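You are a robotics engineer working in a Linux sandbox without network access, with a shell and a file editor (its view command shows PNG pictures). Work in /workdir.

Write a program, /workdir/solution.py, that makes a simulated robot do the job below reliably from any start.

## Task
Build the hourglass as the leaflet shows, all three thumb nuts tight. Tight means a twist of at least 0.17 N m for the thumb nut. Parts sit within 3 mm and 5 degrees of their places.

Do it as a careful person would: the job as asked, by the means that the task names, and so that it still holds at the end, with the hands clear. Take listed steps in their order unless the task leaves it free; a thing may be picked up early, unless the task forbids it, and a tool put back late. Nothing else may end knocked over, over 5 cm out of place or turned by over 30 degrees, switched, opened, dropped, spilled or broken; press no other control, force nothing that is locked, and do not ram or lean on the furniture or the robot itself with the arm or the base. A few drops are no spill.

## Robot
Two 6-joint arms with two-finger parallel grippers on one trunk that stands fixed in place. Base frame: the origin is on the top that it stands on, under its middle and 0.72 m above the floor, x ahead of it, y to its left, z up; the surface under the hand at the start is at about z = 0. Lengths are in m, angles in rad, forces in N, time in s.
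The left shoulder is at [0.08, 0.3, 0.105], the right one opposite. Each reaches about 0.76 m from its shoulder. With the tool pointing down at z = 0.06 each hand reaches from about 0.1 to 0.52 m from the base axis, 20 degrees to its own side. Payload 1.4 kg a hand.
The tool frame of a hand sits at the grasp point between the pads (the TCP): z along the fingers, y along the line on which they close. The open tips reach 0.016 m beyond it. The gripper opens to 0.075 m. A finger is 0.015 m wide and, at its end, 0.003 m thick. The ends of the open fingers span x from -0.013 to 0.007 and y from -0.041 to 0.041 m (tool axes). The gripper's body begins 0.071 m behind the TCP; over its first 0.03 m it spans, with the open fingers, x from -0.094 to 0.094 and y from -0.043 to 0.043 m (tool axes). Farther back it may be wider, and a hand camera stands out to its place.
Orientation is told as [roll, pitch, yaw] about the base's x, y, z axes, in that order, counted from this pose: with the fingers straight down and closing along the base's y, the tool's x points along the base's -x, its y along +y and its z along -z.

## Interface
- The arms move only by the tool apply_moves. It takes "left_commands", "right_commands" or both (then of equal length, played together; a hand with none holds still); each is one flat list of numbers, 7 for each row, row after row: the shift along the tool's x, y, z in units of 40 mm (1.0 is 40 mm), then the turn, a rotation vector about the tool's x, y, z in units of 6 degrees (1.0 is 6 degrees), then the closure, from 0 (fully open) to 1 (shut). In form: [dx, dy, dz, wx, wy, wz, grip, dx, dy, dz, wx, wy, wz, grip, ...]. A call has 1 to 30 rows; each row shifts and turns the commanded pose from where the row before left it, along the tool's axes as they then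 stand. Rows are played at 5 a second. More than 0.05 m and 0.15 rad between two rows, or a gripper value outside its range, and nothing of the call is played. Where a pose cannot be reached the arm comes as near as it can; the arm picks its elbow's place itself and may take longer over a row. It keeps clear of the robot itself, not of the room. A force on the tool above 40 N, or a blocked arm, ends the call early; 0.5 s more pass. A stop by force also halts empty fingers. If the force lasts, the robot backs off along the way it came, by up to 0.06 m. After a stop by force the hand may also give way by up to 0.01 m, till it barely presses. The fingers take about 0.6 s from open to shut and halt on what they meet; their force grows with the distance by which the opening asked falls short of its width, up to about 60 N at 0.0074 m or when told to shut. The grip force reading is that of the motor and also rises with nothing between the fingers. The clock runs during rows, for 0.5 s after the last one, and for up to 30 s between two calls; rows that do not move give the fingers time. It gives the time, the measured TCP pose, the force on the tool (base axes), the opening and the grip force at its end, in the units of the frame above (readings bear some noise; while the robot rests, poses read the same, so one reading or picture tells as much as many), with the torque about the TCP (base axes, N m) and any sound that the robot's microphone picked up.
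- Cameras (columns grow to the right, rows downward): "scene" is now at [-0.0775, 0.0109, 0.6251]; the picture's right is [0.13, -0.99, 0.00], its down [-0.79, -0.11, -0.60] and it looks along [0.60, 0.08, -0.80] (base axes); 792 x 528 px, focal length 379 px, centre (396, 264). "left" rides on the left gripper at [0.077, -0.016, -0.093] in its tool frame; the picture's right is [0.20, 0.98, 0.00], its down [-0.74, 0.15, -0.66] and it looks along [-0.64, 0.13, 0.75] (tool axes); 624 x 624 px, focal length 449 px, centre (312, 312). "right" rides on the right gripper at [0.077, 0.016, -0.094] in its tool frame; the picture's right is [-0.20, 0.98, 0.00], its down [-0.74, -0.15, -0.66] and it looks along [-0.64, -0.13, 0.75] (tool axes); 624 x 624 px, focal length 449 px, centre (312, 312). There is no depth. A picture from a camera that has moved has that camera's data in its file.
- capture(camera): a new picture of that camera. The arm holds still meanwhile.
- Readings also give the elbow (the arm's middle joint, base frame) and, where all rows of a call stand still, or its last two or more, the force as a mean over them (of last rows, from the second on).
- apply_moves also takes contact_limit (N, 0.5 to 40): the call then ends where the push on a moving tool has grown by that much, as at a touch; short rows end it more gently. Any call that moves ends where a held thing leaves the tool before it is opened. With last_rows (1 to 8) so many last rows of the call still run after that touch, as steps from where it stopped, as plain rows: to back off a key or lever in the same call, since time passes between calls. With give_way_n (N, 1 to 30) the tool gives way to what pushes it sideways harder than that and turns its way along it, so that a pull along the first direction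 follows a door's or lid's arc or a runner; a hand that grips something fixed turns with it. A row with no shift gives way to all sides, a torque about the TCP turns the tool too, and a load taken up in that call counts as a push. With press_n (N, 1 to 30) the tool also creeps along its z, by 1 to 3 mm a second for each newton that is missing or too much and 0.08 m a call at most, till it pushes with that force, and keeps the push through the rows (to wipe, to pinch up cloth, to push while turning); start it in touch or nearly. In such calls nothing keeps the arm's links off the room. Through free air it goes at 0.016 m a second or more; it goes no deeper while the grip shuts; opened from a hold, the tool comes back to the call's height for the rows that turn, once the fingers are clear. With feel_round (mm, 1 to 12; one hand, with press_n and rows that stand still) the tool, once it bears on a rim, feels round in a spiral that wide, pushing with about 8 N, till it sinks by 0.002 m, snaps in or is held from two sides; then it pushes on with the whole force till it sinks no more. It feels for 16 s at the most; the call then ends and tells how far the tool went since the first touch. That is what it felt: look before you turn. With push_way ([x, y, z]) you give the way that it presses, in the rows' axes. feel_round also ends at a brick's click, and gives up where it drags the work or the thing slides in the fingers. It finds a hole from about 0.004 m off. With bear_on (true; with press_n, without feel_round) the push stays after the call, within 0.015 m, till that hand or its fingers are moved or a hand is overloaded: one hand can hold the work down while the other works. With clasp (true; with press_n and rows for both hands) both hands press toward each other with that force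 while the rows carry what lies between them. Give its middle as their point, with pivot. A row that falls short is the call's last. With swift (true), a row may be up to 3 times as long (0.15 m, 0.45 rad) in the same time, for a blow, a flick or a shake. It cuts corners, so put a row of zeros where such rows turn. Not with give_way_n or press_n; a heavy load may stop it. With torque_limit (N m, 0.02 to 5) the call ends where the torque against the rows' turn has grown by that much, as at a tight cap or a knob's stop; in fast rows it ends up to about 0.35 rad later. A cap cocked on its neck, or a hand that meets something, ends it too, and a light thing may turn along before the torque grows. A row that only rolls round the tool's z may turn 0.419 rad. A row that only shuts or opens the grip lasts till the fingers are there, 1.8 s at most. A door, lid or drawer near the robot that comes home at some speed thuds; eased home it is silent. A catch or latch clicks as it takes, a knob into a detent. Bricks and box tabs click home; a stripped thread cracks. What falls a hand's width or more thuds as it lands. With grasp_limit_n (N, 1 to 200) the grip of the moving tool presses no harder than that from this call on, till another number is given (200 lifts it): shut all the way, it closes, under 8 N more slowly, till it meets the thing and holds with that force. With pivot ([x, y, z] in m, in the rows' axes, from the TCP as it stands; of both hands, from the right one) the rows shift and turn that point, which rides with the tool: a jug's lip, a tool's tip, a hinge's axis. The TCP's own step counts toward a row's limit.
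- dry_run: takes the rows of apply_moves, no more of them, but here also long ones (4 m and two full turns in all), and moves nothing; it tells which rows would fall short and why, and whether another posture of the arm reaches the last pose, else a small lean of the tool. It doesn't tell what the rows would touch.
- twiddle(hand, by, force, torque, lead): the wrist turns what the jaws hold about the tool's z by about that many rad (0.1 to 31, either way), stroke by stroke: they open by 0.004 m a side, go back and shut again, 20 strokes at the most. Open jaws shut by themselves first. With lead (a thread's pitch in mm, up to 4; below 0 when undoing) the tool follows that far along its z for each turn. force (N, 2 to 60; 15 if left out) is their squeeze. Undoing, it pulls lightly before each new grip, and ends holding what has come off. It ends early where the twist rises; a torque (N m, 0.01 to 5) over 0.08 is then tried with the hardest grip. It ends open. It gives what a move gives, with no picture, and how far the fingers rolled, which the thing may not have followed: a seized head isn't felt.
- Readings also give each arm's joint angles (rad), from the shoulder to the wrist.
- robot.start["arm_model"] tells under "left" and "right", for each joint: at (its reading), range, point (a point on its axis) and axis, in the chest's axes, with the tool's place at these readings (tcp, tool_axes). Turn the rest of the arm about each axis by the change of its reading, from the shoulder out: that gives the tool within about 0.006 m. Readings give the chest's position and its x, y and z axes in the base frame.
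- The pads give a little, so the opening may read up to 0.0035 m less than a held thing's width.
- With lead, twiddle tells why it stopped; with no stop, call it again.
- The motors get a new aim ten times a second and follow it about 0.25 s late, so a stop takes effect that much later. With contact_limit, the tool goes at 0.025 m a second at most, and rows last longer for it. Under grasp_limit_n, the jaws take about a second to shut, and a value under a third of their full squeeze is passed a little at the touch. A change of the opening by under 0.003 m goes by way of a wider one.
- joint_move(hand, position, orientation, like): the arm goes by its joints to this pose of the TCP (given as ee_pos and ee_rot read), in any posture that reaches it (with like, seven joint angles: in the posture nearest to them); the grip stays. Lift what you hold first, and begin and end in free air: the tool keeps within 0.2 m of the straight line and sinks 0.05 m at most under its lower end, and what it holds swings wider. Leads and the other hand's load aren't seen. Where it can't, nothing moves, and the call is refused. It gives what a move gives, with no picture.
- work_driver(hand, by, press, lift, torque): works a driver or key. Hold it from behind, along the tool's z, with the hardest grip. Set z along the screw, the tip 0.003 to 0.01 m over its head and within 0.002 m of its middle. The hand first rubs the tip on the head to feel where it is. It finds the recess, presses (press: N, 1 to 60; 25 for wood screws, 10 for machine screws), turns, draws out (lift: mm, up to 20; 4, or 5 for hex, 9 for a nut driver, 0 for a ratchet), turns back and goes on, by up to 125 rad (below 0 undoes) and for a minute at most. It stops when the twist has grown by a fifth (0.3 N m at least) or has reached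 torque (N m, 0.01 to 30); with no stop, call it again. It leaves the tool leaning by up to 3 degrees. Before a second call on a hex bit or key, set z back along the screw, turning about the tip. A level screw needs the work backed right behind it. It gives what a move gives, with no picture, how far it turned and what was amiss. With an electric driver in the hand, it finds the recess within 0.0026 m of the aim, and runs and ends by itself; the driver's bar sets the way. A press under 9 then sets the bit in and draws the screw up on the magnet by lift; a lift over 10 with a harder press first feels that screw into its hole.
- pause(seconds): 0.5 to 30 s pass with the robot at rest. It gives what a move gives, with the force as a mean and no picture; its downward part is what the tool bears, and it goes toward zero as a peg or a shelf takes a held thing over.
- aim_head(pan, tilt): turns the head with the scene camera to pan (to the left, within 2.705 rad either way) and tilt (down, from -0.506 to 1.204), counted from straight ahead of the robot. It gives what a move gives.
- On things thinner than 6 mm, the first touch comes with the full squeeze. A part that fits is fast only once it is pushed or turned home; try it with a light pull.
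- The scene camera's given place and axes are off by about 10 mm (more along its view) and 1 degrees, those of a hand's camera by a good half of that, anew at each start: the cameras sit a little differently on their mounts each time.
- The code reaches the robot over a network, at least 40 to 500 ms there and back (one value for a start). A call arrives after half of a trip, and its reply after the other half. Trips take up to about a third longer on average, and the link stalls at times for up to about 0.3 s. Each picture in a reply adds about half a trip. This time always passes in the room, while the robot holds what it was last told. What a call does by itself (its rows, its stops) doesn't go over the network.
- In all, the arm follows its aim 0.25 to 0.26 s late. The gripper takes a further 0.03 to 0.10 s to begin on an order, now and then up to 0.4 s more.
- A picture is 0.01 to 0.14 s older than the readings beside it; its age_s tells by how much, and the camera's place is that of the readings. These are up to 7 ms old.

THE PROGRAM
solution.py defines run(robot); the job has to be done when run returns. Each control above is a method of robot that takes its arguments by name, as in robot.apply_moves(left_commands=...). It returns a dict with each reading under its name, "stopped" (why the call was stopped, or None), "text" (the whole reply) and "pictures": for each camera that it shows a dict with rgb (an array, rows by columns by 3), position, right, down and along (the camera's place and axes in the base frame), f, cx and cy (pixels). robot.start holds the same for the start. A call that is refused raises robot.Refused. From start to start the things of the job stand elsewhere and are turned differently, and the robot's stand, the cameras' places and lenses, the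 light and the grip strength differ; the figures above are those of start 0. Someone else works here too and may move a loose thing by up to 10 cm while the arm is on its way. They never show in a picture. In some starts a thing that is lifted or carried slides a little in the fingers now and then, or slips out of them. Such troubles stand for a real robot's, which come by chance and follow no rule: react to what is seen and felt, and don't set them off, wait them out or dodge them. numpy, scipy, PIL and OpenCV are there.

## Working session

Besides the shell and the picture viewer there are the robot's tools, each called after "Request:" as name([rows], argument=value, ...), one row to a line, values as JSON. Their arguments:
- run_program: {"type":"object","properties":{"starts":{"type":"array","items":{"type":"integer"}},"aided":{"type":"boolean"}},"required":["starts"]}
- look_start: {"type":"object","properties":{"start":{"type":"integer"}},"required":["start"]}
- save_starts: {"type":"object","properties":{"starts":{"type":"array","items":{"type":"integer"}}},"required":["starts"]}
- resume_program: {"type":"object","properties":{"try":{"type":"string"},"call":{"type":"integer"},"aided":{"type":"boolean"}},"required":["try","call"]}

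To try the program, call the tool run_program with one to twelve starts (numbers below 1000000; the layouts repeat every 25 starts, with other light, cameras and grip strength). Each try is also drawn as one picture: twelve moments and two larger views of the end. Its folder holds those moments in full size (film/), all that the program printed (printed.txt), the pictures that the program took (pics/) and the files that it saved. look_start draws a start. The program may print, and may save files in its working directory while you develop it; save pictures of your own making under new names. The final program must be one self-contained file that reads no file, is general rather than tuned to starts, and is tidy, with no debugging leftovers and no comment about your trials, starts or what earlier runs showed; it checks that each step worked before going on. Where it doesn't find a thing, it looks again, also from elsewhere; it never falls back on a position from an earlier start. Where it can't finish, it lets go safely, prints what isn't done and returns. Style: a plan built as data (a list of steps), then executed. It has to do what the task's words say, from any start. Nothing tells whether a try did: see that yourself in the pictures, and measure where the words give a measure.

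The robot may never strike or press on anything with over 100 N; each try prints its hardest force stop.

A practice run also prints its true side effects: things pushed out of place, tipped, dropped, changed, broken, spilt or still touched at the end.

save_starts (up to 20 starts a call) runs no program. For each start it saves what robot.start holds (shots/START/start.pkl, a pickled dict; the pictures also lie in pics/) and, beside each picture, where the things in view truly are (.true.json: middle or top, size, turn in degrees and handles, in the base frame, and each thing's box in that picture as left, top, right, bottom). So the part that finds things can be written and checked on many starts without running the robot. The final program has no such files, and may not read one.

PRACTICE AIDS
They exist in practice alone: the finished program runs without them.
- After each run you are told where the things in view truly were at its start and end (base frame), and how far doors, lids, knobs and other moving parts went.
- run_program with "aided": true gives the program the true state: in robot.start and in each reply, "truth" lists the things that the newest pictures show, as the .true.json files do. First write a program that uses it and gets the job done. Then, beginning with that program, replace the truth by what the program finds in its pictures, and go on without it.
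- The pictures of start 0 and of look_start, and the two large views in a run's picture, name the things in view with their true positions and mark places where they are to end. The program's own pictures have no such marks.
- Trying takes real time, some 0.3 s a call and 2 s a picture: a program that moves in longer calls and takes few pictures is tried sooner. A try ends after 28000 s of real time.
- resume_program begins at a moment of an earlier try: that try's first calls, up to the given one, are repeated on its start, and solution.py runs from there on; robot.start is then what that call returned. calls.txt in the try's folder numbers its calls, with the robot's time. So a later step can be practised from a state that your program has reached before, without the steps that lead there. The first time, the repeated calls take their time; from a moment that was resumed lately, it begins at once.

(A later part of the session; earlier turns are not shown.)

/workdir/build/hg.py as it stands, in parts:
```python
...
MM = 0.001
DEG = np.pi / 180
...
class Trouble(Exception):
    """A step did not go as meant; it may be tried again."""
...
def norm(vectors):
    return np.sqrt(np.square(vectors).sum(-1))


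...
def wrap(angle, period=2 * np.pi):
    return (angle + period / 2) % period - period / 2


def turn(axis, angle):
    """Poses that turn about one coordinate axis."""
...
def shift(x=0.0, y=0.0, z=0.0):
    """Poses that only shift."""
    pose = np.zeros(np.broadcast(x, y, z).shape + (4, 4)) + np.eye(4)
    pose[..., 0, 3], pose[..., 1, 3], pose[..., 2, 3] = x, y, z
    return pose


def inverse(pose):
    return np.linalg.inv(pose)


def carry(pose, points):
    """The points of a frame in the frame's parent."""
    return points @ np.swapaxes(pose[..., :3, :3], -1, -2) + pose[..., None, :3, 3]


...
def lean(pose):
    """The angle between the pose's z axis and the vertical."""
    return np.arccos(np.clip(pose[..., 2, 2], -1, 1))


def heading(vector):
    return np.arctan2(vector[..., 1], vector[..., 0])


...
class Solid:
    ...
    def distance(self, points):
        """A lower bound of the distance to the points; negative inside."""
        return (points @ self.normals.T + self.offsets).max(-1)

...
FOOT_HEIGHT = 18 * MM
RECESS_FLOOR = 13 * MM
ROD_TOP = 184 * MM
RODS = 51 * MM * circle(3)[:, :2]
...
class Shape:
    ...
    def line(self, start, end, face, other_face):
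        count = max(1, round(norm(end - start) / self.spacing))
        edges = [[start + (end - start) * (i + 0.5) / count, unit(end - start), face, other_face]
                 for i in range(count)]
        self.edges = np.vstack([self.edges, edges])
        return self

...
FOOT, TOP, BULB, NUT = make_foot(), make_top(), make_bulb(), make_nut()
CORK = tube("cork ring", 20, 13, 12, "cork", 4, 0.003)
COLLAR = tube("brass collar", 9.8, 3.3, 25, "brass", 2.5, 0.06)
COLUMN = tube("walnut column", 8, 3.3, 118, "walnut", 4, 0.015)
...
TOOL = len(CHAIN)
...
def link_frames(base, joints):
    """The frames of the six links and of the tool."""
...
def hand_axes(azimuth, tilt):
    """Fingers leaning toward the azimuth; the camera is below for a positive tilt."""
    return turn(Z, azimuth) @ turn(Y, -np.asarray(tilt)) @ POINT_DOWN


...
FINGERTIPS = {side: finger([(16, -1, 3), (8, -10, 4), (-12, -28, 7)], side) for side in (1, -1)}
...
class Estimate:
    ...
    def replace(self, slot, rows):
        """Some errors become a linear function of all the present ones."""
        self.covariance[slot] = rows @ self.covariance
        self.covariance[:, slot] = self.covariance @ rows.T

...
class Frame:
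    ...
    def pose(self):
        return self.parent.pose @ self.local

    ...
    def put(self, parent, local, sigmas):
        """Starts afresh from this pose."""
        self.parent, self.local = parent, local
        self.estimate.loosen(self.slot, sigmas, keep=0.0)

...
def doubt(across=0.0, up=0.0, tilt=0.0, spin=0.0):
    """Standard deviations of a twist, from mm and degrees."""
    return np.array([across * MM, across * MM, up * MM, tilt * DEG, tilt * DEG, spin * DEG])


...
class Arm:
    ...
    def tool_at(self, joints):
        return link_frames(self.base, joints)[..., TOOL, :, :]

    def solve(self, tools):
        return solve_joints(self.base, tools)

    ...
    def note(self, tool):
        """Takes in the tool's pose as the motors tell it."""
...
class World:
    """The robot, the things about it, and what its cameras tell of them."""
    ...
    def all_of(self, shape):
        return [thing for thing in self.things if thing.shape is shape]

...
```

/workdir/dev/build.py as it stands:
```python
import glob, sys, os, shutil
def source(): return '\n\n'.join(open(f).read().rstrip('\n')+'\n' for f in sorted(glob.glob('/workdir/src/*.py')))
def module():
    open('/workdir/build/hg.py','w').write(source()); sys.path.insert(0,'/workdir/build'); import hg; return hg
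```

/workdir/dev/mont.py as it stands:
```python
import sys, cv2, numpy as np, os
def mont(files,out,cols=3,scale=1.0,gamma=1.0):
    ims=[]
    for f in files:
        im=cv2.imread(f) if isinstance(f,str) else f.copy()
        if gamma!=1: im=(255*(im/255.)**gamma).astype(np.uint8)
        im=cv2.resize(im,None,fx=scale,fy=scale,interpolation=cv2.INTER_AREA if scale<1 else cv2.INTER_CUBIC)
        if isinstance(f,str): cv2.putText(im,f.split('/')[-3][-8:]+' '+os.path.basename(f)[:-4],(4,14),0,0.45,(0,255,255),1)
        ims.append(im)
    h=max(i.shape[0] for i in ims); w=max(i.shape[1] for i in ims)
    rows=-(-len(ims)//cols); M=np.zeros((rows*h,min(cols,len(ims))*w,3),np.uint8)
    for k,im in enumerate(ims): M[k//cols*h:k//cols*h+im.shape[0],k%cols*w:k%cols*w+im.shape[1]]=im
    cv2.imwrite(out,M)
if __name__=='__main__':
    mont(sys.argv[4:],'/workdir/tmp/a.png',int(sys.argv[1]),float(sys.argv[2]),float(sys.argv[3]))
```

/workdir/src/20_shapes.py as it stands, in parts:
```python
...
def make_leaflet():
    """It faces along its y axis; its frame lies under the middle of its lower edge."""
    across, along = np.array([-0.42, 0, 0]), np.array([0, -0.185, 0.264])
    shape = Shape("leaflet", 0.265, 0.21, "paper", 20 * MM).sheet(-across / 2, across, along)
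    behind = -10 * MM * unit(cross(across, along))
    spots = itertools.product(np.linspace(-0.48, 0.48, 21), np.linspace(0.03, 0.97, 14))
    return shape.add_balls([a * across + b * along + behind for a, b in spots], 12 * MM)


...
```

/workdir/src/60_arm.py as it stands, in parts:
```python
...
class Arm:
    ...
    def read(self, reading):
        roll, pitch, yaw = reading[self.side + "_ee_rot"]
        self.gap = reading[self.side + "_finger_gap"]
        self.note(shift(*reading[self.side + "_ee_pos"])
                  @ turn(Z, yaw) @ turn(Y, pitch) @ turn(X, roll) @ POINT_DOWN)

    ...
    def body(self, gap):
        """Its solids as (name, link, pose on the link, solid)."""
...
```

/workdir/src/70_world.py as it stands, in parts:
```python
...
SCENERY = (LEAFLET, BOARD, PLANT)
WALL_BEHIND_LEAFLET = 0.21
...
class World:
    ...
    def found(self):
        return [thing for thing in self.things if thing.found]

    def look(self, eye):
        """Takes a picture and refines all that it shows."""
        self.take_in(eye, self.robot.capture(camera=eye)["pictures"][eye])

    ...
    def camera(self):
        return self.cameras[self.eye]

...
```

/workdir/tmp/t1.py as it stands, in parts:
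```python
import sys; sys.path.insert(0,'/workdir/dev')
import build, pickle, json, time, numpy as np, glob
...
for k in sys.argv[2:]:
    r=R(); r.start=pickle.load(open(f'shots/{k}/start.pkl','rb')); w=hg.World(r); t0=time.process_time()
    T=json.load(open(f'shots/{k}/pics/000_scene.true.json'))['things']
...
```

View /workdir/tmp/a.png

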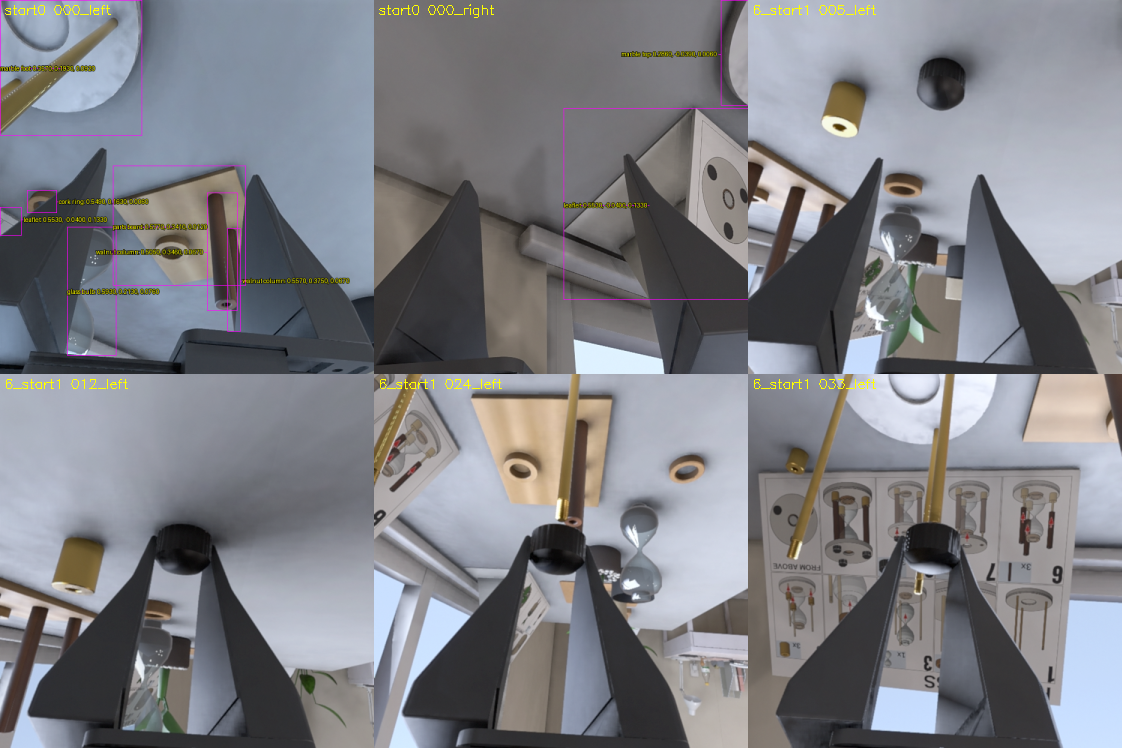

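```bash
cd /workdir; cat > src/80_room.py <<'EOF'
# -------------------------------------------------------------------- room

AMPLE = 50 * MM
PADDING = {"link": 6 * MM, "palm": 0.0, "camera": 2 * MM, "finger": 0.0, "tip": 0.0}
HEAD_POLE = np.array([[0, 0, 0.02, 0.055], [-0.04, 0, 0.62, 0.08]]
                     + [[-0.03, 0, z, 0.045] for z in np.arange(0.08, 0.58, 0.04)])
OWN_BALLS = [(0, np.array([[0, 0, 0.03, 0.055], [0.015, 0, 0.095, 0.055]])),
             (1, np.array([[0, 0, z, 0.04] for z in np.arange(0.04, 0.2, 0.03)]))]


def balls_of(shape, pose, padding=0.0):
    return np.c_[carry(pose, shape.balls[:, :3]), shape.balls[:, 3] + padding]


def gap_to_balls(body, poses, balls):
    """For each pose of a solid or a load, how far it is from the nearest ball."""
    gaps = np.full(len(poses), AMPLE)
    centres = carry(poses, body.centre[None])[:, 0]
    reach = body.radius + AMPLE + balls[:, 3]
    near = ((balls[:, :3] + reach[:, None] > centres.min(0))
            & (balls[:, :3] - reach[:, None] < centres.max(0))).all(1)
    balls, reach = balls[near], reach[near]
    squares = (dot(centres, centres)[:, None] - 2 * centres @ balls[:, :3].T
               + dot(balls[:, :3], balls[:, :3]))
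    i, j = np.nonzero(squares < reach ** 2)
    local = np.einsum("ki,kij->kj", balls[j, :3] - poses[i, :3, 3], poses[i, :3, :3])
    np.minimum.at(gaps, i, body.distance(local) - balls[j, 3])
    return gaps


class Room:
    """The room about one arm.

    The load is a (thing, pose in the tool) that the hand carries. The fingers and
    the load may come up to the things named as touched.
    """

    def __init__(self, world, arm, gap, load=None, touched=()):
        self.arm = arm
        self.parts = arm.body(gap)
        if load is not None:
            self.parts += [("load", TOOL, load[1], solid) for solid in load[0].shape.solids]
        other = next(other for other in world.arms.values() if other is not arm)
        self.balls = {"load": [], "finger": [], "rest": []}
        for balls in self.balls.values():
            balls += [HEAD_POLE, other.balls()]
        for thing in world.found():
            if load is None or thing is not load[0]:
                balls = balls_of(thing.shape, thing.pose, world.padding(thing))
                self.balls["rest"].append(balls)
                if thing not in touched or load is not None:
                    self.balls["finger"].append(balls)
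                if thing not in touched:
                    self.balls["load"].append(balls)
        self.balls = {name: np.vstack(balls) for name, balls in self.balls.items()}
        self.balls["tip"] = self.balls["finger"]
        self.wall = world.wall()
        self.landing = bool(touched)

    def clearance(self, joints):
        """For each posture, the least distance to anything; below 0 where it collides."""
        frames = link_frames(self.arm.base, joints.reshape(-1, 6))
        least = np.full(len(frames), AMPLE)
        for name, link, local, solid in self.parts:
            poses = frames[:, link] @ local
            corners = carry(poses, solid.corners)
            gaps = [gap_to_balls(solid, poses, self.balls.get(name, self.balls["rest"])),
                    (corners @ self.wall[:3] + self.wall[3]).min(1)]
            if link > 1:
                grazing = self.landing and name in ("tip", "load")
                gaps.append(corners[..., 2].min(1) + 12 * MM * grazing)
            if link == TOOL:
                gaps += [gap_to_balls(solid, inverse(frames[:, own]) @ poses, balls)
                         for own, balls in OWN_BALLS]
            least = np.minimum(least, np.min(gaps, 0) - PADDING.get(name, 0.0))
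        return least.reshape(joints.shape[:-1])

    def route(self, start, goal):
        """Postures from the start to the goal, by way of raised postures where that is safer."""
        floor = min(5 * MM, self.clearance(np.array([start, goal])).min() - 1.5 * MM)
        costs = {}

        def cost(corners):
            total = 0.0
            for a, b in zip(corners, corners[1:]):
                key = (a.tobytes(), b.tobytes())
                if key not in costs:
                    postures = between(a, b, 12 * MM)
                    clear = self.clearance(postures)
                    risk = 1 + 40 * np.exp(-np.maximum(clear, 0) / (10 * MM))
                    costs[key] = np.inf if clear.min() < floor else risk.mean() * sweep(a, b)
                total += costs[key]
                if total >= best_cost:
                    break
            return total

        def raised(joints, angle):
            return np.clip(joints - [0, angle, 0, 0, 0, 0], LOWEST + 0.05, HIGHEST - 0.05)

        lifts = sorted(itertools.product((0, 0.2, 0.45, 0.8), repeat=2), key=sum)
        best, best_cost = None, np.inf
        dice = np.random.default_rng(0)
        for i, lift in zip(range(200), itertools.cycle(lifts)):
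            vias = [raised(start, lift[0]), raised(goal, lift[1])]
            if i >= len(lifts):
                if best is not None and (i > 60 or best_cost < 0.3 + 4 * sweep(start, goal)):
                    break
                vias.insert(1, raised(sum(vias) / 2 + 0.35 * dice.standard_normal(6), 0.2))
            corners = [start, *vias, goal]
            total = cost(corners)
            if total < best_cost:
                best, best_cost = corners, total
        if best is None:
            raise Trouble("there is no free way for the arm")
        return np.vstack([between(a, b, 12 * MM) for a, b in zip(best, best[1:]) if (a != b).any()]
                         or [goal])


LEVERS = np.array([0.42, 0.42, 0.4, 0.25, 0.2, 0.13])


def sweep(start, goal):
    """About how far the hand moves between two postures."""
    return norm((goal - start) * LEVERS)


def between(start, goal, step):
    count = int(sweep(start, goal) / step) + 1
    return np.linspace(start, goal, count + 1)[1:]
EOF
python3 - <<'EOF'
import re
p='/workdir/src/60_arm.py'; s=open(p).read()
s+='''
    def balls(self):
        """Roughly the room that it takes, for the other arm."""
        knots = np.vstack([self.base, self.frames[[1, 2, 3, 5], :3, 3],
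                           carry(self.pose, np.array([[-CRANK, 0, -0.07], [0, 0, -0.03]]))])
        centres = np.vstack([np.linspace(a, b, 6) for a, b in zip(knots, knots[1:])]
                            + [self.camera.pose[:3, 3]])
        return np.c_[centres, np.full(len(centres), 0.07)]
'''
open(p,'w').write(s)
p='/workdir/src/70_world.py'; s=open(p).read()
s=s.replace('''    def look(self, eye):''','''    def padding(self, thing):
        """Room to leave about a thing for what is not known of it."""
        return 8 * MM if thing.shape in SCENERY else 0.0 if thing.seen_near else 4 * MM

    def wall(self):
        """The plane of the wall behind the leaflet, as a normal and an offset."""
        if not self.leaflet.found:
            return np.array([0, 0, 0, 1.0])
        front = self.leaflet.pose
        return np.r_[front[:3, 1], WALL_BEHIND_LEAFLET - front[:3, 1] @ front[:3, 3]]

    def look(self, eye):''')
open(p,'w').write(s)
p='/workdir/src/20_shapes.py'; s=open(p).read()
s=s.replace("np.array([0, -0.185, 0.264])","np.array([0, -0.153, 0.263])")
open(p,'w').write(s)
EOF
python3 - <<'EOF'
import json,glob,collections,numpy as np,pickle,os
os.chdir('/workdir')
L={}
for k in range(25):
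    d={}
    fs=[f for s in range(k,100,25) for f in glob.glob(f'shots/{s}/pics/*.true.json')]
    for f in fs:
        for x in json.load(open(f))['things']:
            if not any(y['name']==x['name'] and np.linalg.norm(np.array(y['centre'])-x['centre'])<.012 for y in d.values()): d[len(d)]=x
    c=collections.Counter(x['name'].split()[-1] for x in d.values())
    want=dict(foot=1,top=1,bulb=1,ring=2,collar=3,column=3,nut=3,leaflet=1,board=1,plant=1)
    print(k,len(fs)//3,{n:c[n]-v for n,v in want.items() if c[n]!=v},[n for n in c if n not in want])
    L[k]=list(d.values())
pickle.dump(L,open('tmp/layouts.pkl','wb'))
print([x for x in L[0] if x['name'] in('parts board','leaflet','faux plant')]); print([x for k in (4,7,8,11,12,17,23) for x in L[k] if x['name']=='glass bulb'])
EOF
```

```text
0 1 {'column': -1} []
1 2 {'board': -1, 'plant': -1} []
2 1 {'plant': -1} []
3 1 {'ring': -1} []
4 3 {'plant': -1} []
5 1 {'plant': -1} []
6 1 {'ring': -1} []
7 2 {'leaflet': -1} []
8 3 {} []
9 1 {'board': -1, 'plant': -1} []
10 1 {'plant': -1} []
11 2 {'plant': -1} []
12 2 {'plant': -1} []
13 1 {'board': -1, 'plant': -1} []
14 1 {'plant': -1} []
15 1 {'plant': -1} []
16 1 {'plant': -1} []
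17 2 {'board': -1, 'plant': -1} []
18 1 {'plant': -1} []
19 1 {'board': -1, 'plant': -1} []
20 1 {'plant': -1} []
21 1 {'plant': -1} []
22 1 {'board': -1} []
23 2 {'plant': -1} []
24 1 {'plant': -1} []
[{'name': 'parts board', 'centre': [0.577, 0.341, 0.012], 'size': [0.18, 0.14, 0.024], 'yaw': -151.0, 'tilt': 0, 'foot_top_z': [0.0, 0.024], 'box': [257, 169, 329, 228]}, {'name': 'leaflet', 'centre': [0.553, -0.04, 0.133], 'size': [0.42, 0.193, 0.265], 'yaw': -135.0, 'tilt': 0, 'foot_top_z': [0.0, 0.265], 'box': [362, 59, 584, 300]}, {'name': 'faux plant', 'centre': [0.704, 0.527, 0.105], 'size': [0.102, 0.14, 0.21], 'yaw': -135.0, 'tilt': 0, 'foot_top_z': [0.0, 0.21], 'box': [215, 108, 249, 167]}]
[{'name': 'glass bulb', 'centre': [0.511, 0.091, 0.055], 'size': [0.057, 0.054, 0.152], 'yaw': 20.0, 'tilt': 54, 'foot_top_z': [-0.021, 0.131], 'box': [399, 126, 460, 187]}, {'name': 'glass bulb', 'centre': [0.381, 0.39, 0.027], 'size': [0.057, 0.054, 0.152], 'yaw': 155.0, 'tilt': 90, 'foot_top_z': [0.0, 0.054], 'box': [176, 161, 245, 209]}, {'name': 'glass bulb', 'centre': [0.816, 0.199, 0.027], 'size': [0.057, 0.054, 0.152], 'yaw': 31.0, 'tilt': 90, 'foot_top_z': [0.0, 0.054], 'box': [474, 124, 520, 145]}, {'name': 'glass bulb', 'centre': [0.554, 0.388, 0.027], 'size': [0.057, 0.054, 0.152], 'yaw': -69.0, 'tilt': 90, 'foot_top_z': [-0.008, 0.063], 'box': [251, 171, 273, 204]}, {'name': 'glass bulb', 'centre': [0.63, 0.162, 0.027], 'size': [0.057, 0.054, 0.152], 'yaw': 137.0, 'tilt': 90, 'foot_top_z': [-0.008, 0.063], 'box': [383, 180, 424, 221]}, {'name': 'glass bulb', 'centre': [0.695, 0.166, 0.027], 'size': [0.057, 0.054, 0.152], 'yaw': -119.0, 'tilt': 90, 'foot_top_z': [-0.008, 0.063], 'box': [489, 157, 534, 193]}, {'name': 'glass bulb', 'centre': [0.626, 0.161, 0.027], 'size':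 [0.057, 0.054, 0.152], 'yaw': -39.0, 'tilt': 90, 'foot_top_z': [-0.012, 0.066], 'box': [345, 164, 386, 198]}]
```

```bash
cd /workdir; cat > src/85_grasp.py <<'EOF'
# ------------------------------------------------------------------ grasps

PAD = np.array([1.5 * MM, 0, 9 * MM])   # the spot of the fingertips that bears on a part
SPINS = np.arange(0, 360, 10) * DEG
HOVER = 60 * MM


@dataclass
class Grip:
    """A way to hold a part: the tool's pose in the part's frame, and the jaws' settings."""
    tool: np.ndarray
    width: float
    opening: float
    force: float
    penalty: float


def pinches(width, opening, force, tilts, tip_heights, asides=(0,)):
    """Grips across an upright part, with the fingertips down to some heights (mm, degrees)."""
    grips = []
    for tilt, (rank, height), aside in itertools.product(tilts, enumerate(tip_heights), asides):
        tool = hand_axes(0, tilt * DEG)
        tool[:3, 3] = -tool[:3, :3] @ PAD + [0, aside * MM, 0]
        tool[2, 3] += height * MM - carry(tool, FINGERTIPS[1].corners)[:, 2].min()
        grips.append(Grip(tool, width * MM, opening * MM, force,
                          0.3 * rank + abs(tilt - 27) / 60))
    return grips


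GRIPS = {
    CORK: pinches(40, 56, 8, (-44, -36, -28, -15, 0, 12, 20, 27, 34), (3,)),
    BULB: pinches(24, 46, 15, (20, 27, 35, 45, 60, 75, 90), (142.5,)),
    COLLAR: pinches(19.6, 40, 15, (-15, 0, 12, 20, 27, 34, 45, 55, 65), (13,)),
    COLUMN: pinches(16, 38, 15, (20, 27, 35, 45, 60, 75), (85, 100)),
    TOP: pinches(53, 72, 45, (12, 17, 22, 27, 33), (4,), (41.5, -41.5)),
    NUT: pinches(24, 44, 12, (0, 12, 17, 22, 27, 33, 45, 55), (2,)),
}


@dataclass
class Seat:
    """Where a part belongs on the foot, and the ways by which it can be brought there."""
    shape: Shape
    pose: np.ndarray
    ways: list              # each a list of shifts from the seat, ending with none
    entry: float            # the height above the seat at which it must be in line
    slides: bool = False    # whether it may slide down the last stretch by itself


@dataclass
class Approach:
    """Postures that lead the hand to a part or a seat."""
    cost: float
    postures: np.ndarray = None
    spin: float = 0.0
    way: np.ndarray = None


def stations(corners, step=20 * MM):
    """Points along a broken line."""
    corners = np.array(corners, float)
    return np.vstack([corners[0]] + [np.linspace(a, b, int(norm(b - a) / step) + 2)[1:]
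                                     for a, b in zip(corners, corners[1:])])


def posture_costs(room, tools):
    """Postures for tool poses, and a cost that is infinite where they can't be taken."""
    joints, spare = room.arm.solve(tools)
    usable = spare > 0.035
    clear = np.zeros(spare.shape)
    if usable.any():
        clear[usable] = room.clearance(joints[usable])
    costs = 8 * np.exp(-np.maximum(clear, 0) / (5 * MM)) + 3 * np.exp(-abs(spare) / 0.1)
    return joints, np.where(usable & (clear > 0.5 * MM), costs, np.inf)


def pick_approaches(world, arm, part, grip):
    """For each spin about the part's axis, the way down to this grip."""
    room = Room(world, arm, grip.opening, touched=[part])
    spins = SPINS
    if lean(part.pose) > 25 * DEG:
        spins = heading(part.pose[2]) + np.r_[0, 20, -20, 180, 160, 200] * DEG
    grasps = part.pose @ turn(Z, spins) @ grip.tool
    joints, costs = posture_costs(room, shift(z=np.linspace(HOVER, 0, 4)) @ grasps[:, None])
    costs = costs.max(1) + 6 * abs(grasps[:, 2, 1]) + grip.penalty
    return [Approach(*entry) for entry in zip(costs, joints, spins)]


def seat_approaches(world, arm, part, in_hand, gap, seat, spins=SPINS):
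    """For each spin about the seat's axis, the best way to bring a held part there."""
    touched = [world.foot] + [thing for thing in world.found() if thing.fitted]
    room = Room(world, arm, gap, (part, in_hand), touched)
    best = [Approach(np.inf)] * len(spins)
    for rank, way in enumerate(seat.ways):
        way = stations(way, 12 * MM if seat.slides else 20 * MM)
        poses = shift(*way.T) @ (seat.pose @ turn(Z, spins))[:, None]
        joints, costs = posture_costs(room, world.foot.pose @ poses @ inverse(in_hand))
        costs = np.maximum.accumulate(costs, 1) + 0.2 * (rank > 0)
        may_stop = way[:, 2] < seat.entry - 15 * MM if seat.slides else norm(way) < 1e-9
        costs = np.where(may_stop, costs + way[:, 2] / (25 * MM), np.inf)
        for i, end in enumerate(costs.argmin(1)):
            if costs[i, end] < best[i].cost:
                best[i] = Approach(costs[i, end], joints[i, :end + 1], spins[i], way[:end + 1])
    return best


def seat_spins(shape):
    return np.arange(3) * 120 * DEG if shape is TOP else SPINS


def choose_pick(world, parts, seat):
    """The (arm, part, grip, approach) that serves best for both taking and fitting."""
    best_cost, best = np.inf, None
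    for arm, grip in itertools.product(world.arms.values(), GRIPS[seat.shape]):
        picks = [(part, pick) for part in parts if norm(part.middle - arm.base) < 0.8
                 for pick in pick_approaches(world, arm, part, grip) if pick.cost < best_cost]
        if not picks:
            continue
        landings = seat_approaches(world, arm, picks[0][0], inverse(grip.tool),
                                   grip.width + 8 * MM, seat)
        costs = np.array([landing.cost for landing in landings])
        for part, pick in picks:
            fitting = costs
            if seat.shape is TOP:
                fitting = costs[abs(wrap(SPINS - pick.spin, 120 * DEG)) < 5 * DEG]
            if pick.cost + fitting.min() < best_cost:
                best_cost, best = pick.cost + fitting.min(), (arm, part, grip, pick)
    return best


def from_above(shape, x, y, z, entry, slides=False):
    """A seat that is reached straight down from over the rods."""
    return Seat(shape, shift(x, y, z), [[(0, 0, ROD_TOP + 12 * MM - z), (0, 0, 0)]], entry, slides)


def between_rods(shape, entry):
    """A seat in the foot's recess, reached from above or through a gap between the rods."""
    seat = from_above(shape, 0, 0, RECESS_FLOOR, entry)
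    low = entry + 14 * MM
    seat.ways += [[(*-2 * rod, low), (0, 0, low), (0, 0, 0)] for rod in RODS]
    return seat


def on_rod(shape, rod, z):
    return from_above(shape, *RODS[rod], z, ROD_TOP - z, shape is not NUT)


COLUMN_FOOT = FOOT_HEIGHT + COLLAR.height
TOP_LEVEL = COLUMN_FOOT + COLUMN.height
NUT_LEVEL = TOP_LEVEL + TOP.height
EOF
cat > dev/lay.py <<'EOF'
import sys; sys.path.insert(0,'/workdir/dev')
import pickle, numpy as np
LAY=pickle.load(open('/workdir/tmp/layouts.pkl','rb'))
def true_pose(hg,x,shape):
    c=np.array(x['centre'],float); yaw=np.radians(x['yaw']); tilt=np.radians(x['tilt'])
    if shape is hg.LEAFLET:
        P=hg.shift(c[0],c[1],0)@hg.turn(2,yaw)
        if P[:2,1]@c[:2]>0: P=P@hg.turn(2,np.pi)
        return P@hg.shift(y=.0965)
    if shape in (hg.BOARD,hg.PLANT): return hg.shift(c[0],c[1],0)@hg.turn(2,yaw)
    if shape is hg.FOOT: yaw-=np.radians(30)
    return hg.shift(*c)@hg.turn(2,yaw)@hg.turn(1,tilt)@hg.shift(z=-shape.height/2)
def fill(hg,w,k):
    for x in LAY[k%25]:
        t=next((t for t in w.things if t.shape.name==x['name'].replace('faux ','') and not t.found),None)
        if t is not None: t.put(w.base,true_pose(hg,x,t.shape),hg.doubt(1,1,.1,.1)); t.seen_near=True
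EOF
cat > tmp/t3.py <<'EOF'
import sys; sys.path.insert(0,'/workdir/dev')
import build, pickle, time, numpy as np, lay
hg=build.module(); np.set_printoptions(precision=3,suppress=True,linewidth=200)
from hg import *
class R: pass
seats=[between_rods(CORK,5*MM),between_rods(BULB,12*MM),from_above(CORK,0,0,.155,.01)]+[on_rod(COLLAR,i,FOOT_HEIGHT) for i in range(3)]+[on_rod(COLUMN,i,COLUMN_FOOT) for i in range(3)]+[from_above(TOP,0,0,TOP_LEVEL,ROD_TOP-TOP_LEVEL)]+[on_rod(NUT,i,NUT_LEVEL) for i in range(3)]
for k in map(int,sys.argv[1:]):
    r=R(); r.start=pickle.load(open(f'shots/{k}/start.pkl','rb')); w=World(r); lay.fill(hg,w,k); t0=time.process_time(); out=[]
    for a in w.arms.values(): a.note(a.tool_at(np.array([a.sign*1.3,-.2,1.6,1.2,0,0])))
    for seat in seats:
        parts=[t for t in w.all_of(seat.shape) if t.found and not t.fitted]
        if not parts: out.append('-'); continue
        c=choose_pick(w,parts,seat)
        if c is None: out.append(seat.shape.name.split()[-1][:4].upper()+'!!'); part=parts[0]
        else:
            arm,part,grip,pick=c; L=min(seat_approaches(w,arm,part,inverse(grip.tool),grip.width+.008,seat),key=lambda l:l.cost)
            tilt=np.degrees(np.arctan2(grip.tool[0,2],-grip.tool[2,2]))
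            out.append('%s%.0f:%.1f+%.1f'%(arm.side[0],tilt,pick.cost,L.cost-L.way[-1,2]/.025)+('v%.0f'%(L.way[-1,2]*1000) if seat.slides else ''))
        part.put(w.foot,seat.pose,doubt(1,1)); part.fitted=True
    print(k,' '.join(out),'%.0fs'%(time.process_time()-t0),flush=True)
EOF
export OMP_NUM_THREADS=1; (python3 tmp/t3.py $(seq 0 12) > tmp/o1.txt 2>&1 &) ; sleep 1; python3 tmp/t3.py $(seq 13 24) > tmp/o2.txt 2>&1; sleep 15; cat tmp/o1.txt tmp/o2.txt
```

```text
0 RING!! l45:0.3+0.6 RING!! l45:0.4+1.2v47 l20:0.2+1.3v83 l45:0.4+1.2v47 l45:0.3+1.2v0 l35:0.1+1.2v12 - TOP!! r45:1.7+3.8 l27:0.5+3.6 l45:1.8+5.2 8s
1 RING!! l35:0.2+0.4 RING!! l45:0.4+1.2v47 r45:0.4+1.2v47 l27:0.2+1.1v95 l45:0.3+1.2v0 l45:0.3+1.2v0 l45:0.6+1.5v0 TOP!! l22:0.6+5.2 l45:1.4+4.0 l27:0.5+3.6 9s
2 RING!! l75:0.8+0.5 RING!! l34:0.2+1.3v107 l34:0.2+1.4v107 l45:7.1+1.2v47 l60:0.9+1.4v0 l45:0.3+1.7v0 l45:0.3+1.2v0 TOP!! l33:0.6+5.8 l33:0.6+5.7 l45:1.4+3.8 6s
3 RING!! l35:0.2+0.3 - l45:0.4+1.2v47 l27:0.0+1.0v95 l45:0.4+1.4v47 l35:0.2+1.2v0 l45:0.6+1.2v0 l45:0.6+1.3v0 TOP!! l45:1.4+3.8 l27:0.5+3.6 l45:1.4+5.2 7s
4 RING!! l90:3.2+0.6 RING!! l45:0.4+1.2v47 l45:0.4+2.2v47 l27:0.1+1.1v95 l35:0.1+1.2v0 l35:0.4+1.2v0 l35:0.1+1.2v12 TOP!! l45:1.4+3.8 l22:0.6+5.7 l27:0.5+3.6 8s
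5 RING!! l45:0.4+0.6 RING!! l27:0.0+1.2v95 l45:0.4+1.4v47 r45:0.5+1.2v47 l45:0.6+1.6v0 l45:0.6+1.3v0 l45:0.4+1.2v0 TOP!! l27:0.5+3.7 l27:0.5+5.5 l45:1.4+3.8 7s
6 RING!! l45:0.7+0.6 - r45:0.4+1.4v47 l27:0.0+1.2v95 l45:0.7+1.2v47 l35:0.2+1.3v0 l45:0.6+1.2v0 l35:0.3+1.2v0 TOP!! l27:0.5+3.8 l27:0.5+4.3 NUT!! 10s
7 RING!! BULB!! RING!! r45:0.4+1.2v47 r27:0.0+1.1v95 r20:2.1+1.8v107 r35:0.1+1.2v0 r45:0.6+1.5v0 l35:0.3+1.2v0 TOP!! r45:1.7+3.8 r27:0.5+3.7 l45:1.4+3.8 15s
8 RING!! BULB!! RING!! l45:0.4+1.2v47 l34:0.2+0.9v107 l45:0.8+1.0v119 l35:0.2+1.2v0 l45:0.6+1.6v0 l60:0.9+1.4v0 TOP!! l45:1.4+3.8 l33:0.6+3.9 l27:0.5+5.8 8s
9 RING!! l60:0.6+0.6 RING!! l45:0.4+1.2v47 l45:0.4+1.2v47 l27:0.1+1.1v95 l45:0.3+1.2v0 l45:0.3+1.2v0 l45:0.8+1.5v0 TOP!! l45:1.4+4.0 l27:0.5+5.8 l27:0.5+3.6 11s
10 RING!! l45:0.6+0.6 RING!! l45:0.4+1.2v47 r45:0.4+1.2v47 l27:0.0+1.3v95 l35:0.2+1.2v0 l45:0.6+1.3v0 l45:0.6+1.5v0 TOP!! l45:1.4+3.8 r45:1.7+3.8 l27:0.7+3.7 12s
11 RING!! BULB!! RING!! l45:0.4+1.2v47 r45:0.4+1.2v47 l34:1.1+0.9v107 l45:0.3+1.2v0 l45:0.6+1.3v0 l45:0.6+1.6v0 TOP!! l45:1.4+3.8 r45:1.7+3.8 l33:0.6+3.8 12s
12 RING!! BULB!! RING!! l45:0.4+1.2v47 l45:0.4+1.2v47 l45:0.4+0.8v119 l45:0.3+1.2v0 l45:0.3+1.2v0 l60:0.9+1.3v12 TOP!! l27:0.5+5.6 l27:0.5+6.0 l45:1.5+5.1 6s
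13 RING!! l60:0.6+0.6 RING!! l45:0.4+1.2v47 l20:0.2+1.3v83 l27:2.0+1.4v95 l45:0.3+1.2v0 l35:0.1+1.2v12 l45:0.3+1.2v0 TOP!! r45:1.7+3.8 l27:0.5+3.6 l33:0.7+6.0 8s
14 RING!! l35:0.2+0.4 RING!! l45:0.4+1.3v47 l20:0.2+1.1v83 l45:0.4+1.4v47 l45:0.6+1.3v0 l45:0.4+1.2v24 l60:0.9+1.3v0 TOP!! l22:0.6+5.3 l27:0.5+3.6 l27:0.5+5.9 7s
15 RING!! l45:0.3+0.6 RING!! l34:0.2+1.3v107 l34:0.2+0.9v119 l45:1.0+1.2v47 l45:0.3+1.7v0 l60:0.9+1.4v0 l35:0.2+1.2v0 TOP!! l33:0.6+5.7 l33:0.6+5.8 l45:1.4+3.8 7s
16 RING!! l45:0.3+0.6 RING!! l45:0.4+1.2v47 l27:0.0+1.1v95 l45:0.4+1.2v47 l35:0.2+1.3v0 l45:0.6+1.5v0 l45:0.6+1.3v0 TOP!! l45:1.4+3.8 l27:0.5+3.7 l27:0.5+5.8 7s
17 RING!! BULB!! RING!! l45:0.4+1.2v47 l45:0.4+1.2v47 l27:0.1+1.1v95 l45:0.3+1.2v0 l45:0.3+1.2v0 l35:0.1+1.2v12 TOP!! l22:0.6+5.1 r45:1.7+3.8 l45:1.4+5.1 8s
18 RING!! l27:0.1+0.3 RING!! l34:0.2+1.0v107 l45:0.4+1.2v47 r45:0.4+1.2v47 l45:0.6+1.2v12 l35:0.2+1.2v0 l45:0.6+1.3v0 TOP!! l33:0.6+4.0 l45:1.4+3.8 r45:1.7+3.8 7s
19 RING!! l35:0.2+0.3 RING!! l34:0.2+1.2v119 l45:0.4+1.2v47 l27:0.1+1.4v95 l35:0.1+1.7v0 l35:0.1+1.2v0 l45:0.6+1.5v0 TOP!! l22:0.6+5.2 l45:1.4+3.8 l27:0.5+3.8 8s
20 RING!! l60:0.8+0.5 RING!! l45:0.4+1.2v47 l20:0.2+1.2v83 l45:1.2+2.0v47 l35:0.2+1.2v0 l35:0.1+1.2v12 l45:0.6+1.3v0 TOP!! l45:1.4+3.8 l27:0.5+3.6 l45:1.4+5.2 12s
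21 RING!! l45:0.3+0.6 RING!! l27:0.1+1.2v95 l45:0.5+1.2v47 l45:0.5+1.4v47 l35:0.2+1.5v12 l35:0.2+1.2v0 l45:0.6+1.3v0 TOP!! l27:0.5+3.7 l45:1.4+3.8 l27:0.5+5.5 10s
22 RING!! r35:0.2+0.3 RING!! r20:0.2+1.7v83 r27:0.0+1.7v95 r34:0.2+1.0v107 r45:0.3+1.7v0 r45:0.6+1.8v24 r45:0.6+1.2v12 TOP!! r27:0.5+4.4 r33:0.6+5.9 r27:0.5+3.8 11s
23 RING!! BULB!! RING!! l34:0.2+1.0v107 l45:0.4+1.2v47 l34:0.2+1.1v119 l45:0.6+1.2v12 l45:0.3+1.2v0 l60:0.9+1.4v0 TOP!! l33:0.6+4.1 l45:1.4+3.8 l45:6.1+5.9 10s
24 RING!! l27:0.1+0.3 RING!! r34:0.2+1.0v107 l45:0.4+1.2v47 r45:0.4+1.2v47 l60:0.9+1.4v0 l35:0.2+1.2v0 l45:0.3+1.7v0 TOP!! r33:1.0+3.9 l45:1.4+3.8 r45:1.8+3.8 15s
```

```bash
cd /workdir; python3 - <<'EOF'
p='/workdir/src/80_room.py'; s=open(p).read()
s=s.replace('''        self.balls["tip"] = self.balls["finger"]
''','''        self.balls["tip"] = self.balls["load"]
''').replace('"camera": 2 * MM','"camera": 5 * MM')
open(p,'w').write(s)
p='/workdir/tmp/t3.py'; s=open(p).read()
s=s.replace("    for seat in seats:\n","    for si,seat in enumerate(seats):\n        if si not in SEL:\n            parts=[t for t in w.all_of(seat.shape) if t.found and not t.fitted]\n            if parts: parts[0].put(w.foot,seat.pose,doubt(1,1)); parts[0].fitted=True\n            continue\n").replace("for k in map(int,sys.argv[1:]):","SEL=eval(sys.argv[1])\nfor k in map(int,sys.argv[2:]):")
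s=s.replace("if seat.slides else ''))","if seat.slides else '/%.0f'%(L.way[0,2]*1000)))")
open(p,'w').write(s)
EOF
export OMP_NUM_THREADS=1; (python3 tmp/t3.py 0,2,9 $(seq 0 12) > tmp/o1.txt 2>&1 &) ; sleep 1; python3 tmp/t3.py 0,2,9 $(seq 13 24) > tmp/o2.txt 2>&1; sleep 8; cat tmp/o1.txt tmp/o2.txt
```

```text
0 RING!! l27:0.4+0.3/41 l27:0.3+0.2/35 2s
1 RING!! l27:0.4+0.3/41 l27:0.3+0.2/35 3s
2 RING!! l27:0.4+0.3/41 l27:0.3+0.3/35 2s
3 RING!! - l27:0.3+0.1/35 2s
4 RING!! l27:0.4+0.3/41 l33:0.4+0.2/35 3s
5 RING!! l27:0.4+0.3/41 l27:0.3+0.2/35 2s
6 RING!! - l27:0.3+0.1/35 2s
7 RING!! r27:0.4+0.3/41 r27:0.3+0.2/35 4s
8 RING!! l27:0.4+0.3/41 l27:0.3+0.2/35 2s
9 RING!! l27:0.4+0.3/41 l27:0.3+0.2/35 2s
10 RING!! l27:0.4+0.3/41 l33:0.4+0.2/35 2s
11 RING!! l27:0.4+0.3/41 l27:0.3+0.2/35 2s
12 RING!! l34:0.5+0.3/41 l33:0.4+0.2/35 1s
13 RING!! l27:0.4+0.3/41 l27:0.3+0.2/35 3s
14 RING!! l27:0.4+0.3/41 l27:0.3+0.2/35 3s
15 RING!! l27:0.4+0.3/41 l27:0.3+0.2/35 2s
16 RING!! l27:0.4+0.3/41 l27:0.3+0.2/35 3s
17 RING!! l27:0.4+0.3/41 l27:0.3+0.2/35 3s
18 RING!! l27:0.4+0.3/41 l27:0.3+0.2/35 2s
19 RING!! l27:0.4+0.3/41 l27:0.3+0.2/35 3s
20 RING!! l27:0.4+0.3/41 l27:0.3+0.2/35 3s
21 RING!! l27:0.4+0.3/41 l27:0.3+0.2/35 2s
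22 RING!! r27:0.4+0.3/41 r27:0.3+0.3/35 2s
23 RING!! l27:0.4+0.3/41 l27:0.3+0.2/35 1s
24 RING!! l27:0.4+0.3/41 l27:0.3+0.2/35 2s
```

```bash
cd /workdir; for d in runs/00*; do echo $d $(ls $d/pics/*.png | wc -l) $(ls $d/pics | grep png | sed 's/.png//' | tr '\n' ' ' | cut -c1-330); done
```

```text
runs/003_start0 5 000_left 000_right 000_scene 012_left 013_scene
runs/004_start1 31 000_left 000_right 000_scene 005_scene 007_scene 009_scene 011_scene 015_left 017_left 019_left 022_left 024_left 026_left 029_left 031_left 034_left 037_left 039_left 041_left 044_left 046_left 050_right 051_scene 052_left 054_right 057_right 059_right 062_right 066_left 068_left 069_right
runs/004_start4 20 000_left 000_right 000_scene 005_scene 007_scene 009_scene 011_scene 015_left 017_left 019_left 022_left 024_left 027_left 029_left 032_left 036_left 038_left 041_left 043_left 046_left
runs/004_start7 31 000_left 000_right 000_scene 005_scene 007_scene 009_scene 011_scene 015_left 017_left 020_left 022_left 025_left 027_left 030_left 032_left 034_left 037_left 039_left 042_left 044_left 047_left 051_right 052_scene 053_left 055_right 058_right 060_right 063_right 067_left 069_left 070_right
runs/004_start8 31 000_left 000_right 000_scene 005_scene 007_scene 009_scene 011_scene 015_left 017_left 019_left 022_left 024_left 026_left 028_left 031_left 034_left 036_left 038_left 040_left 043_left 045_left 049_right 050_scene 051_left 053_right 055_right 058_right 060_right 064_left 066_left 067_right
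runs/005_start1 3 000_left 000_right 000_scene
runs/005_start9 3 000_left 000_right 000_scene
runs/006_start1 21 000_left 000_right 000_scene 005_left 010_left 012_left 016_left 024_left 028_left 031_left 033_left 052_left 111_left 116_left 122_left 124_left 128_left 135_left 148_left 153_left 155_left
runs/008_start1 3 000_left 000_right 000_scene
runs/008_start26 3 000_left 000_right 000_scene
runs/008_start9 3 000_left 000_right 000_scene
runs/009_start9 3 000_left 000_right 000_scene
```

```bash
cd /workdir; d=runs/004_start1/pics; python3 dev/mont.py 3 0.7 0.6 $d/050_right.png $d/054_right.png $d/057_right.png $d/059_right.png $d/062_right.png $d/069_right.png
```

```text
(no output)
```

View /workdir/tmp/a.png

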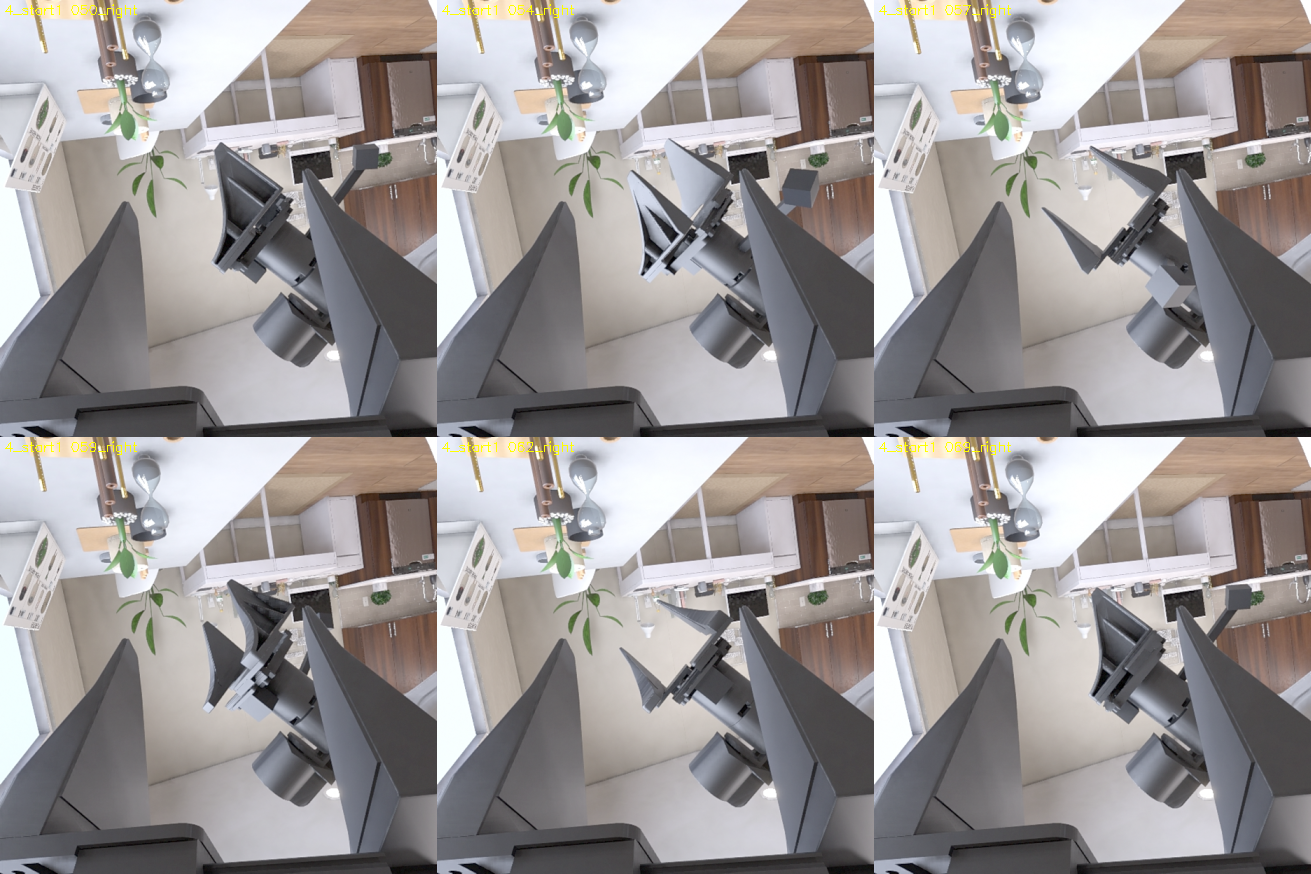

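```bash
cd /workdir; cat > tmp/t4.py <<'EOF'
import sys; sys.path.insert(0,'/workdir/dev')
import build, pickle, time, numpy as np, lay
hg=build.module(); np.set_printoptions(precision=1,suppress=True,linewidth=200)
from hg import *
class R: pass
r=R(); r.start=pickle.load(open(f'shots/1/start.pkl','rb')); w=World(r); arm=w.arms['left']
rods=np.array([[*p,z,.0025] for p in RODS for z in np.arange(.02,.185,.002)])
def clear(T,gap):
    c=np.full(len(T),.05)
    for name,link,local,s in arm.body(gap):
        if link!=TOOL: continue
        P=T@local; c=np.minimum(c,gap_to_balls(s,P,rods)); K=carry(P,s.corners)
        if name!='tip': c=np.minimum(c,(K[...,2]-.018*(norm(K[...,:2])<.075)).min(1))
    return c
sp=np.arange(-60,61,2)*DEG
for back in (0,.01,.02,.03,.04):
  for gap in (.045,.018):
    print('back',back,'gap',gap,end=' ')
    for t in (-50,-44,-36,-28,-15,0,15,27,40):
        g=pinches(40,50,8,(t,),(3,))[0]
        # gate direction is -x
        base=turn(Z,np.pi*(t<=20))@g.tool
        T=shift(-back,0,.017)@turn(Z,np.arange(0,360,3)*DEG)@g.tool
        c=clear(T,gap); print('%d:%.0f(%d)'%(t,c.max()*1000,c.argmax()*3),end=' ')
    print()
EOF
OMP_NUM_THREADS=1 python3 tmp/t4.py; python3 - <<'EOF'
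import sys; sys.path.insert(0,'/workdir/dev')
from mont import mont; import cv2
d='/workdir/runs/004_start1/pics/'
mont([d+f'{i:03d}_left.png' for i in (26,29,31,34,37,39,41,44)],'/workdir/tmp/a.png',4,0.55,0.8)
EOF
```

```text
back 0 gap 0.045 -50:1(57) -44:2(60) -36:-1(60) -28:-4(60) -15:-6(300) 0:-7(303) 15:-7(303) 27:-6(120) 40:-6(120) 
back 0 gap 0.018 -50:1(51) -44:4(54) -36:8(300) -28:2(60) -15:-2(60) 0:-4(306) 15:-4(306) 27:-1(120) 40:-1(120) 
back 0.01 gap 0.045 -50:1(87) -44:4(177) -36:3(180) -28:1(180) -15:-6(180) 0:-7(183) 15:-7(183) 27:-6(0) 40:-6(0) 
back 0.01 gap 0.018 -50:1(39) -44:4(48) -36:9(183) -28:8(180) -15:-1(180) 0:-3(186) 15:-3(186) 27:-1(0) 40:-1(0) 
back 0.02 gap 0.045 -50:1(72) -44:4(189) -36:7(180) -28:5(180) -15:-0(180) 0:-6(183) 15:-6(0) 27:-6(0) 40:-6(0) 
back 0.02 gap 0.018 -50:1(42) -44:4(189) -36:7(177) -28:11(177) -15:3(183) 0:-2(186) 15:-2(186) 27:-1(0) 40:-1(0) 
back 0.03 gap 0.045 -50:1(60) -44:4(63) -36:6(165) -28:9(177) -15:5(180) 0:-5(180) 15:-6(0) 27:-6(0) 40:-6(0) 
back 0.03 gap 0.018 -50:1(36) -44:4(177) -36:7(213) -28:10(165) -15:9(186) 0:-1(186) 15:-1(0) 27:-1(0) 40:-1(0) 
back 0.04 gap 0.045 -50:1(48) -44:10(174) -36:9(201) -28:11(168) -15:11(183) 0:3(183) 15:-4(153) 27:-6(0) 40:-4(342) 
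back 0.04 gap 0.018 -50:1(135) -44:10(174) -36:9(201) -28:12(153) -15:12(186) 0:3(183) 15:-1(213) 27:-1(0) 40:1(342) 
```

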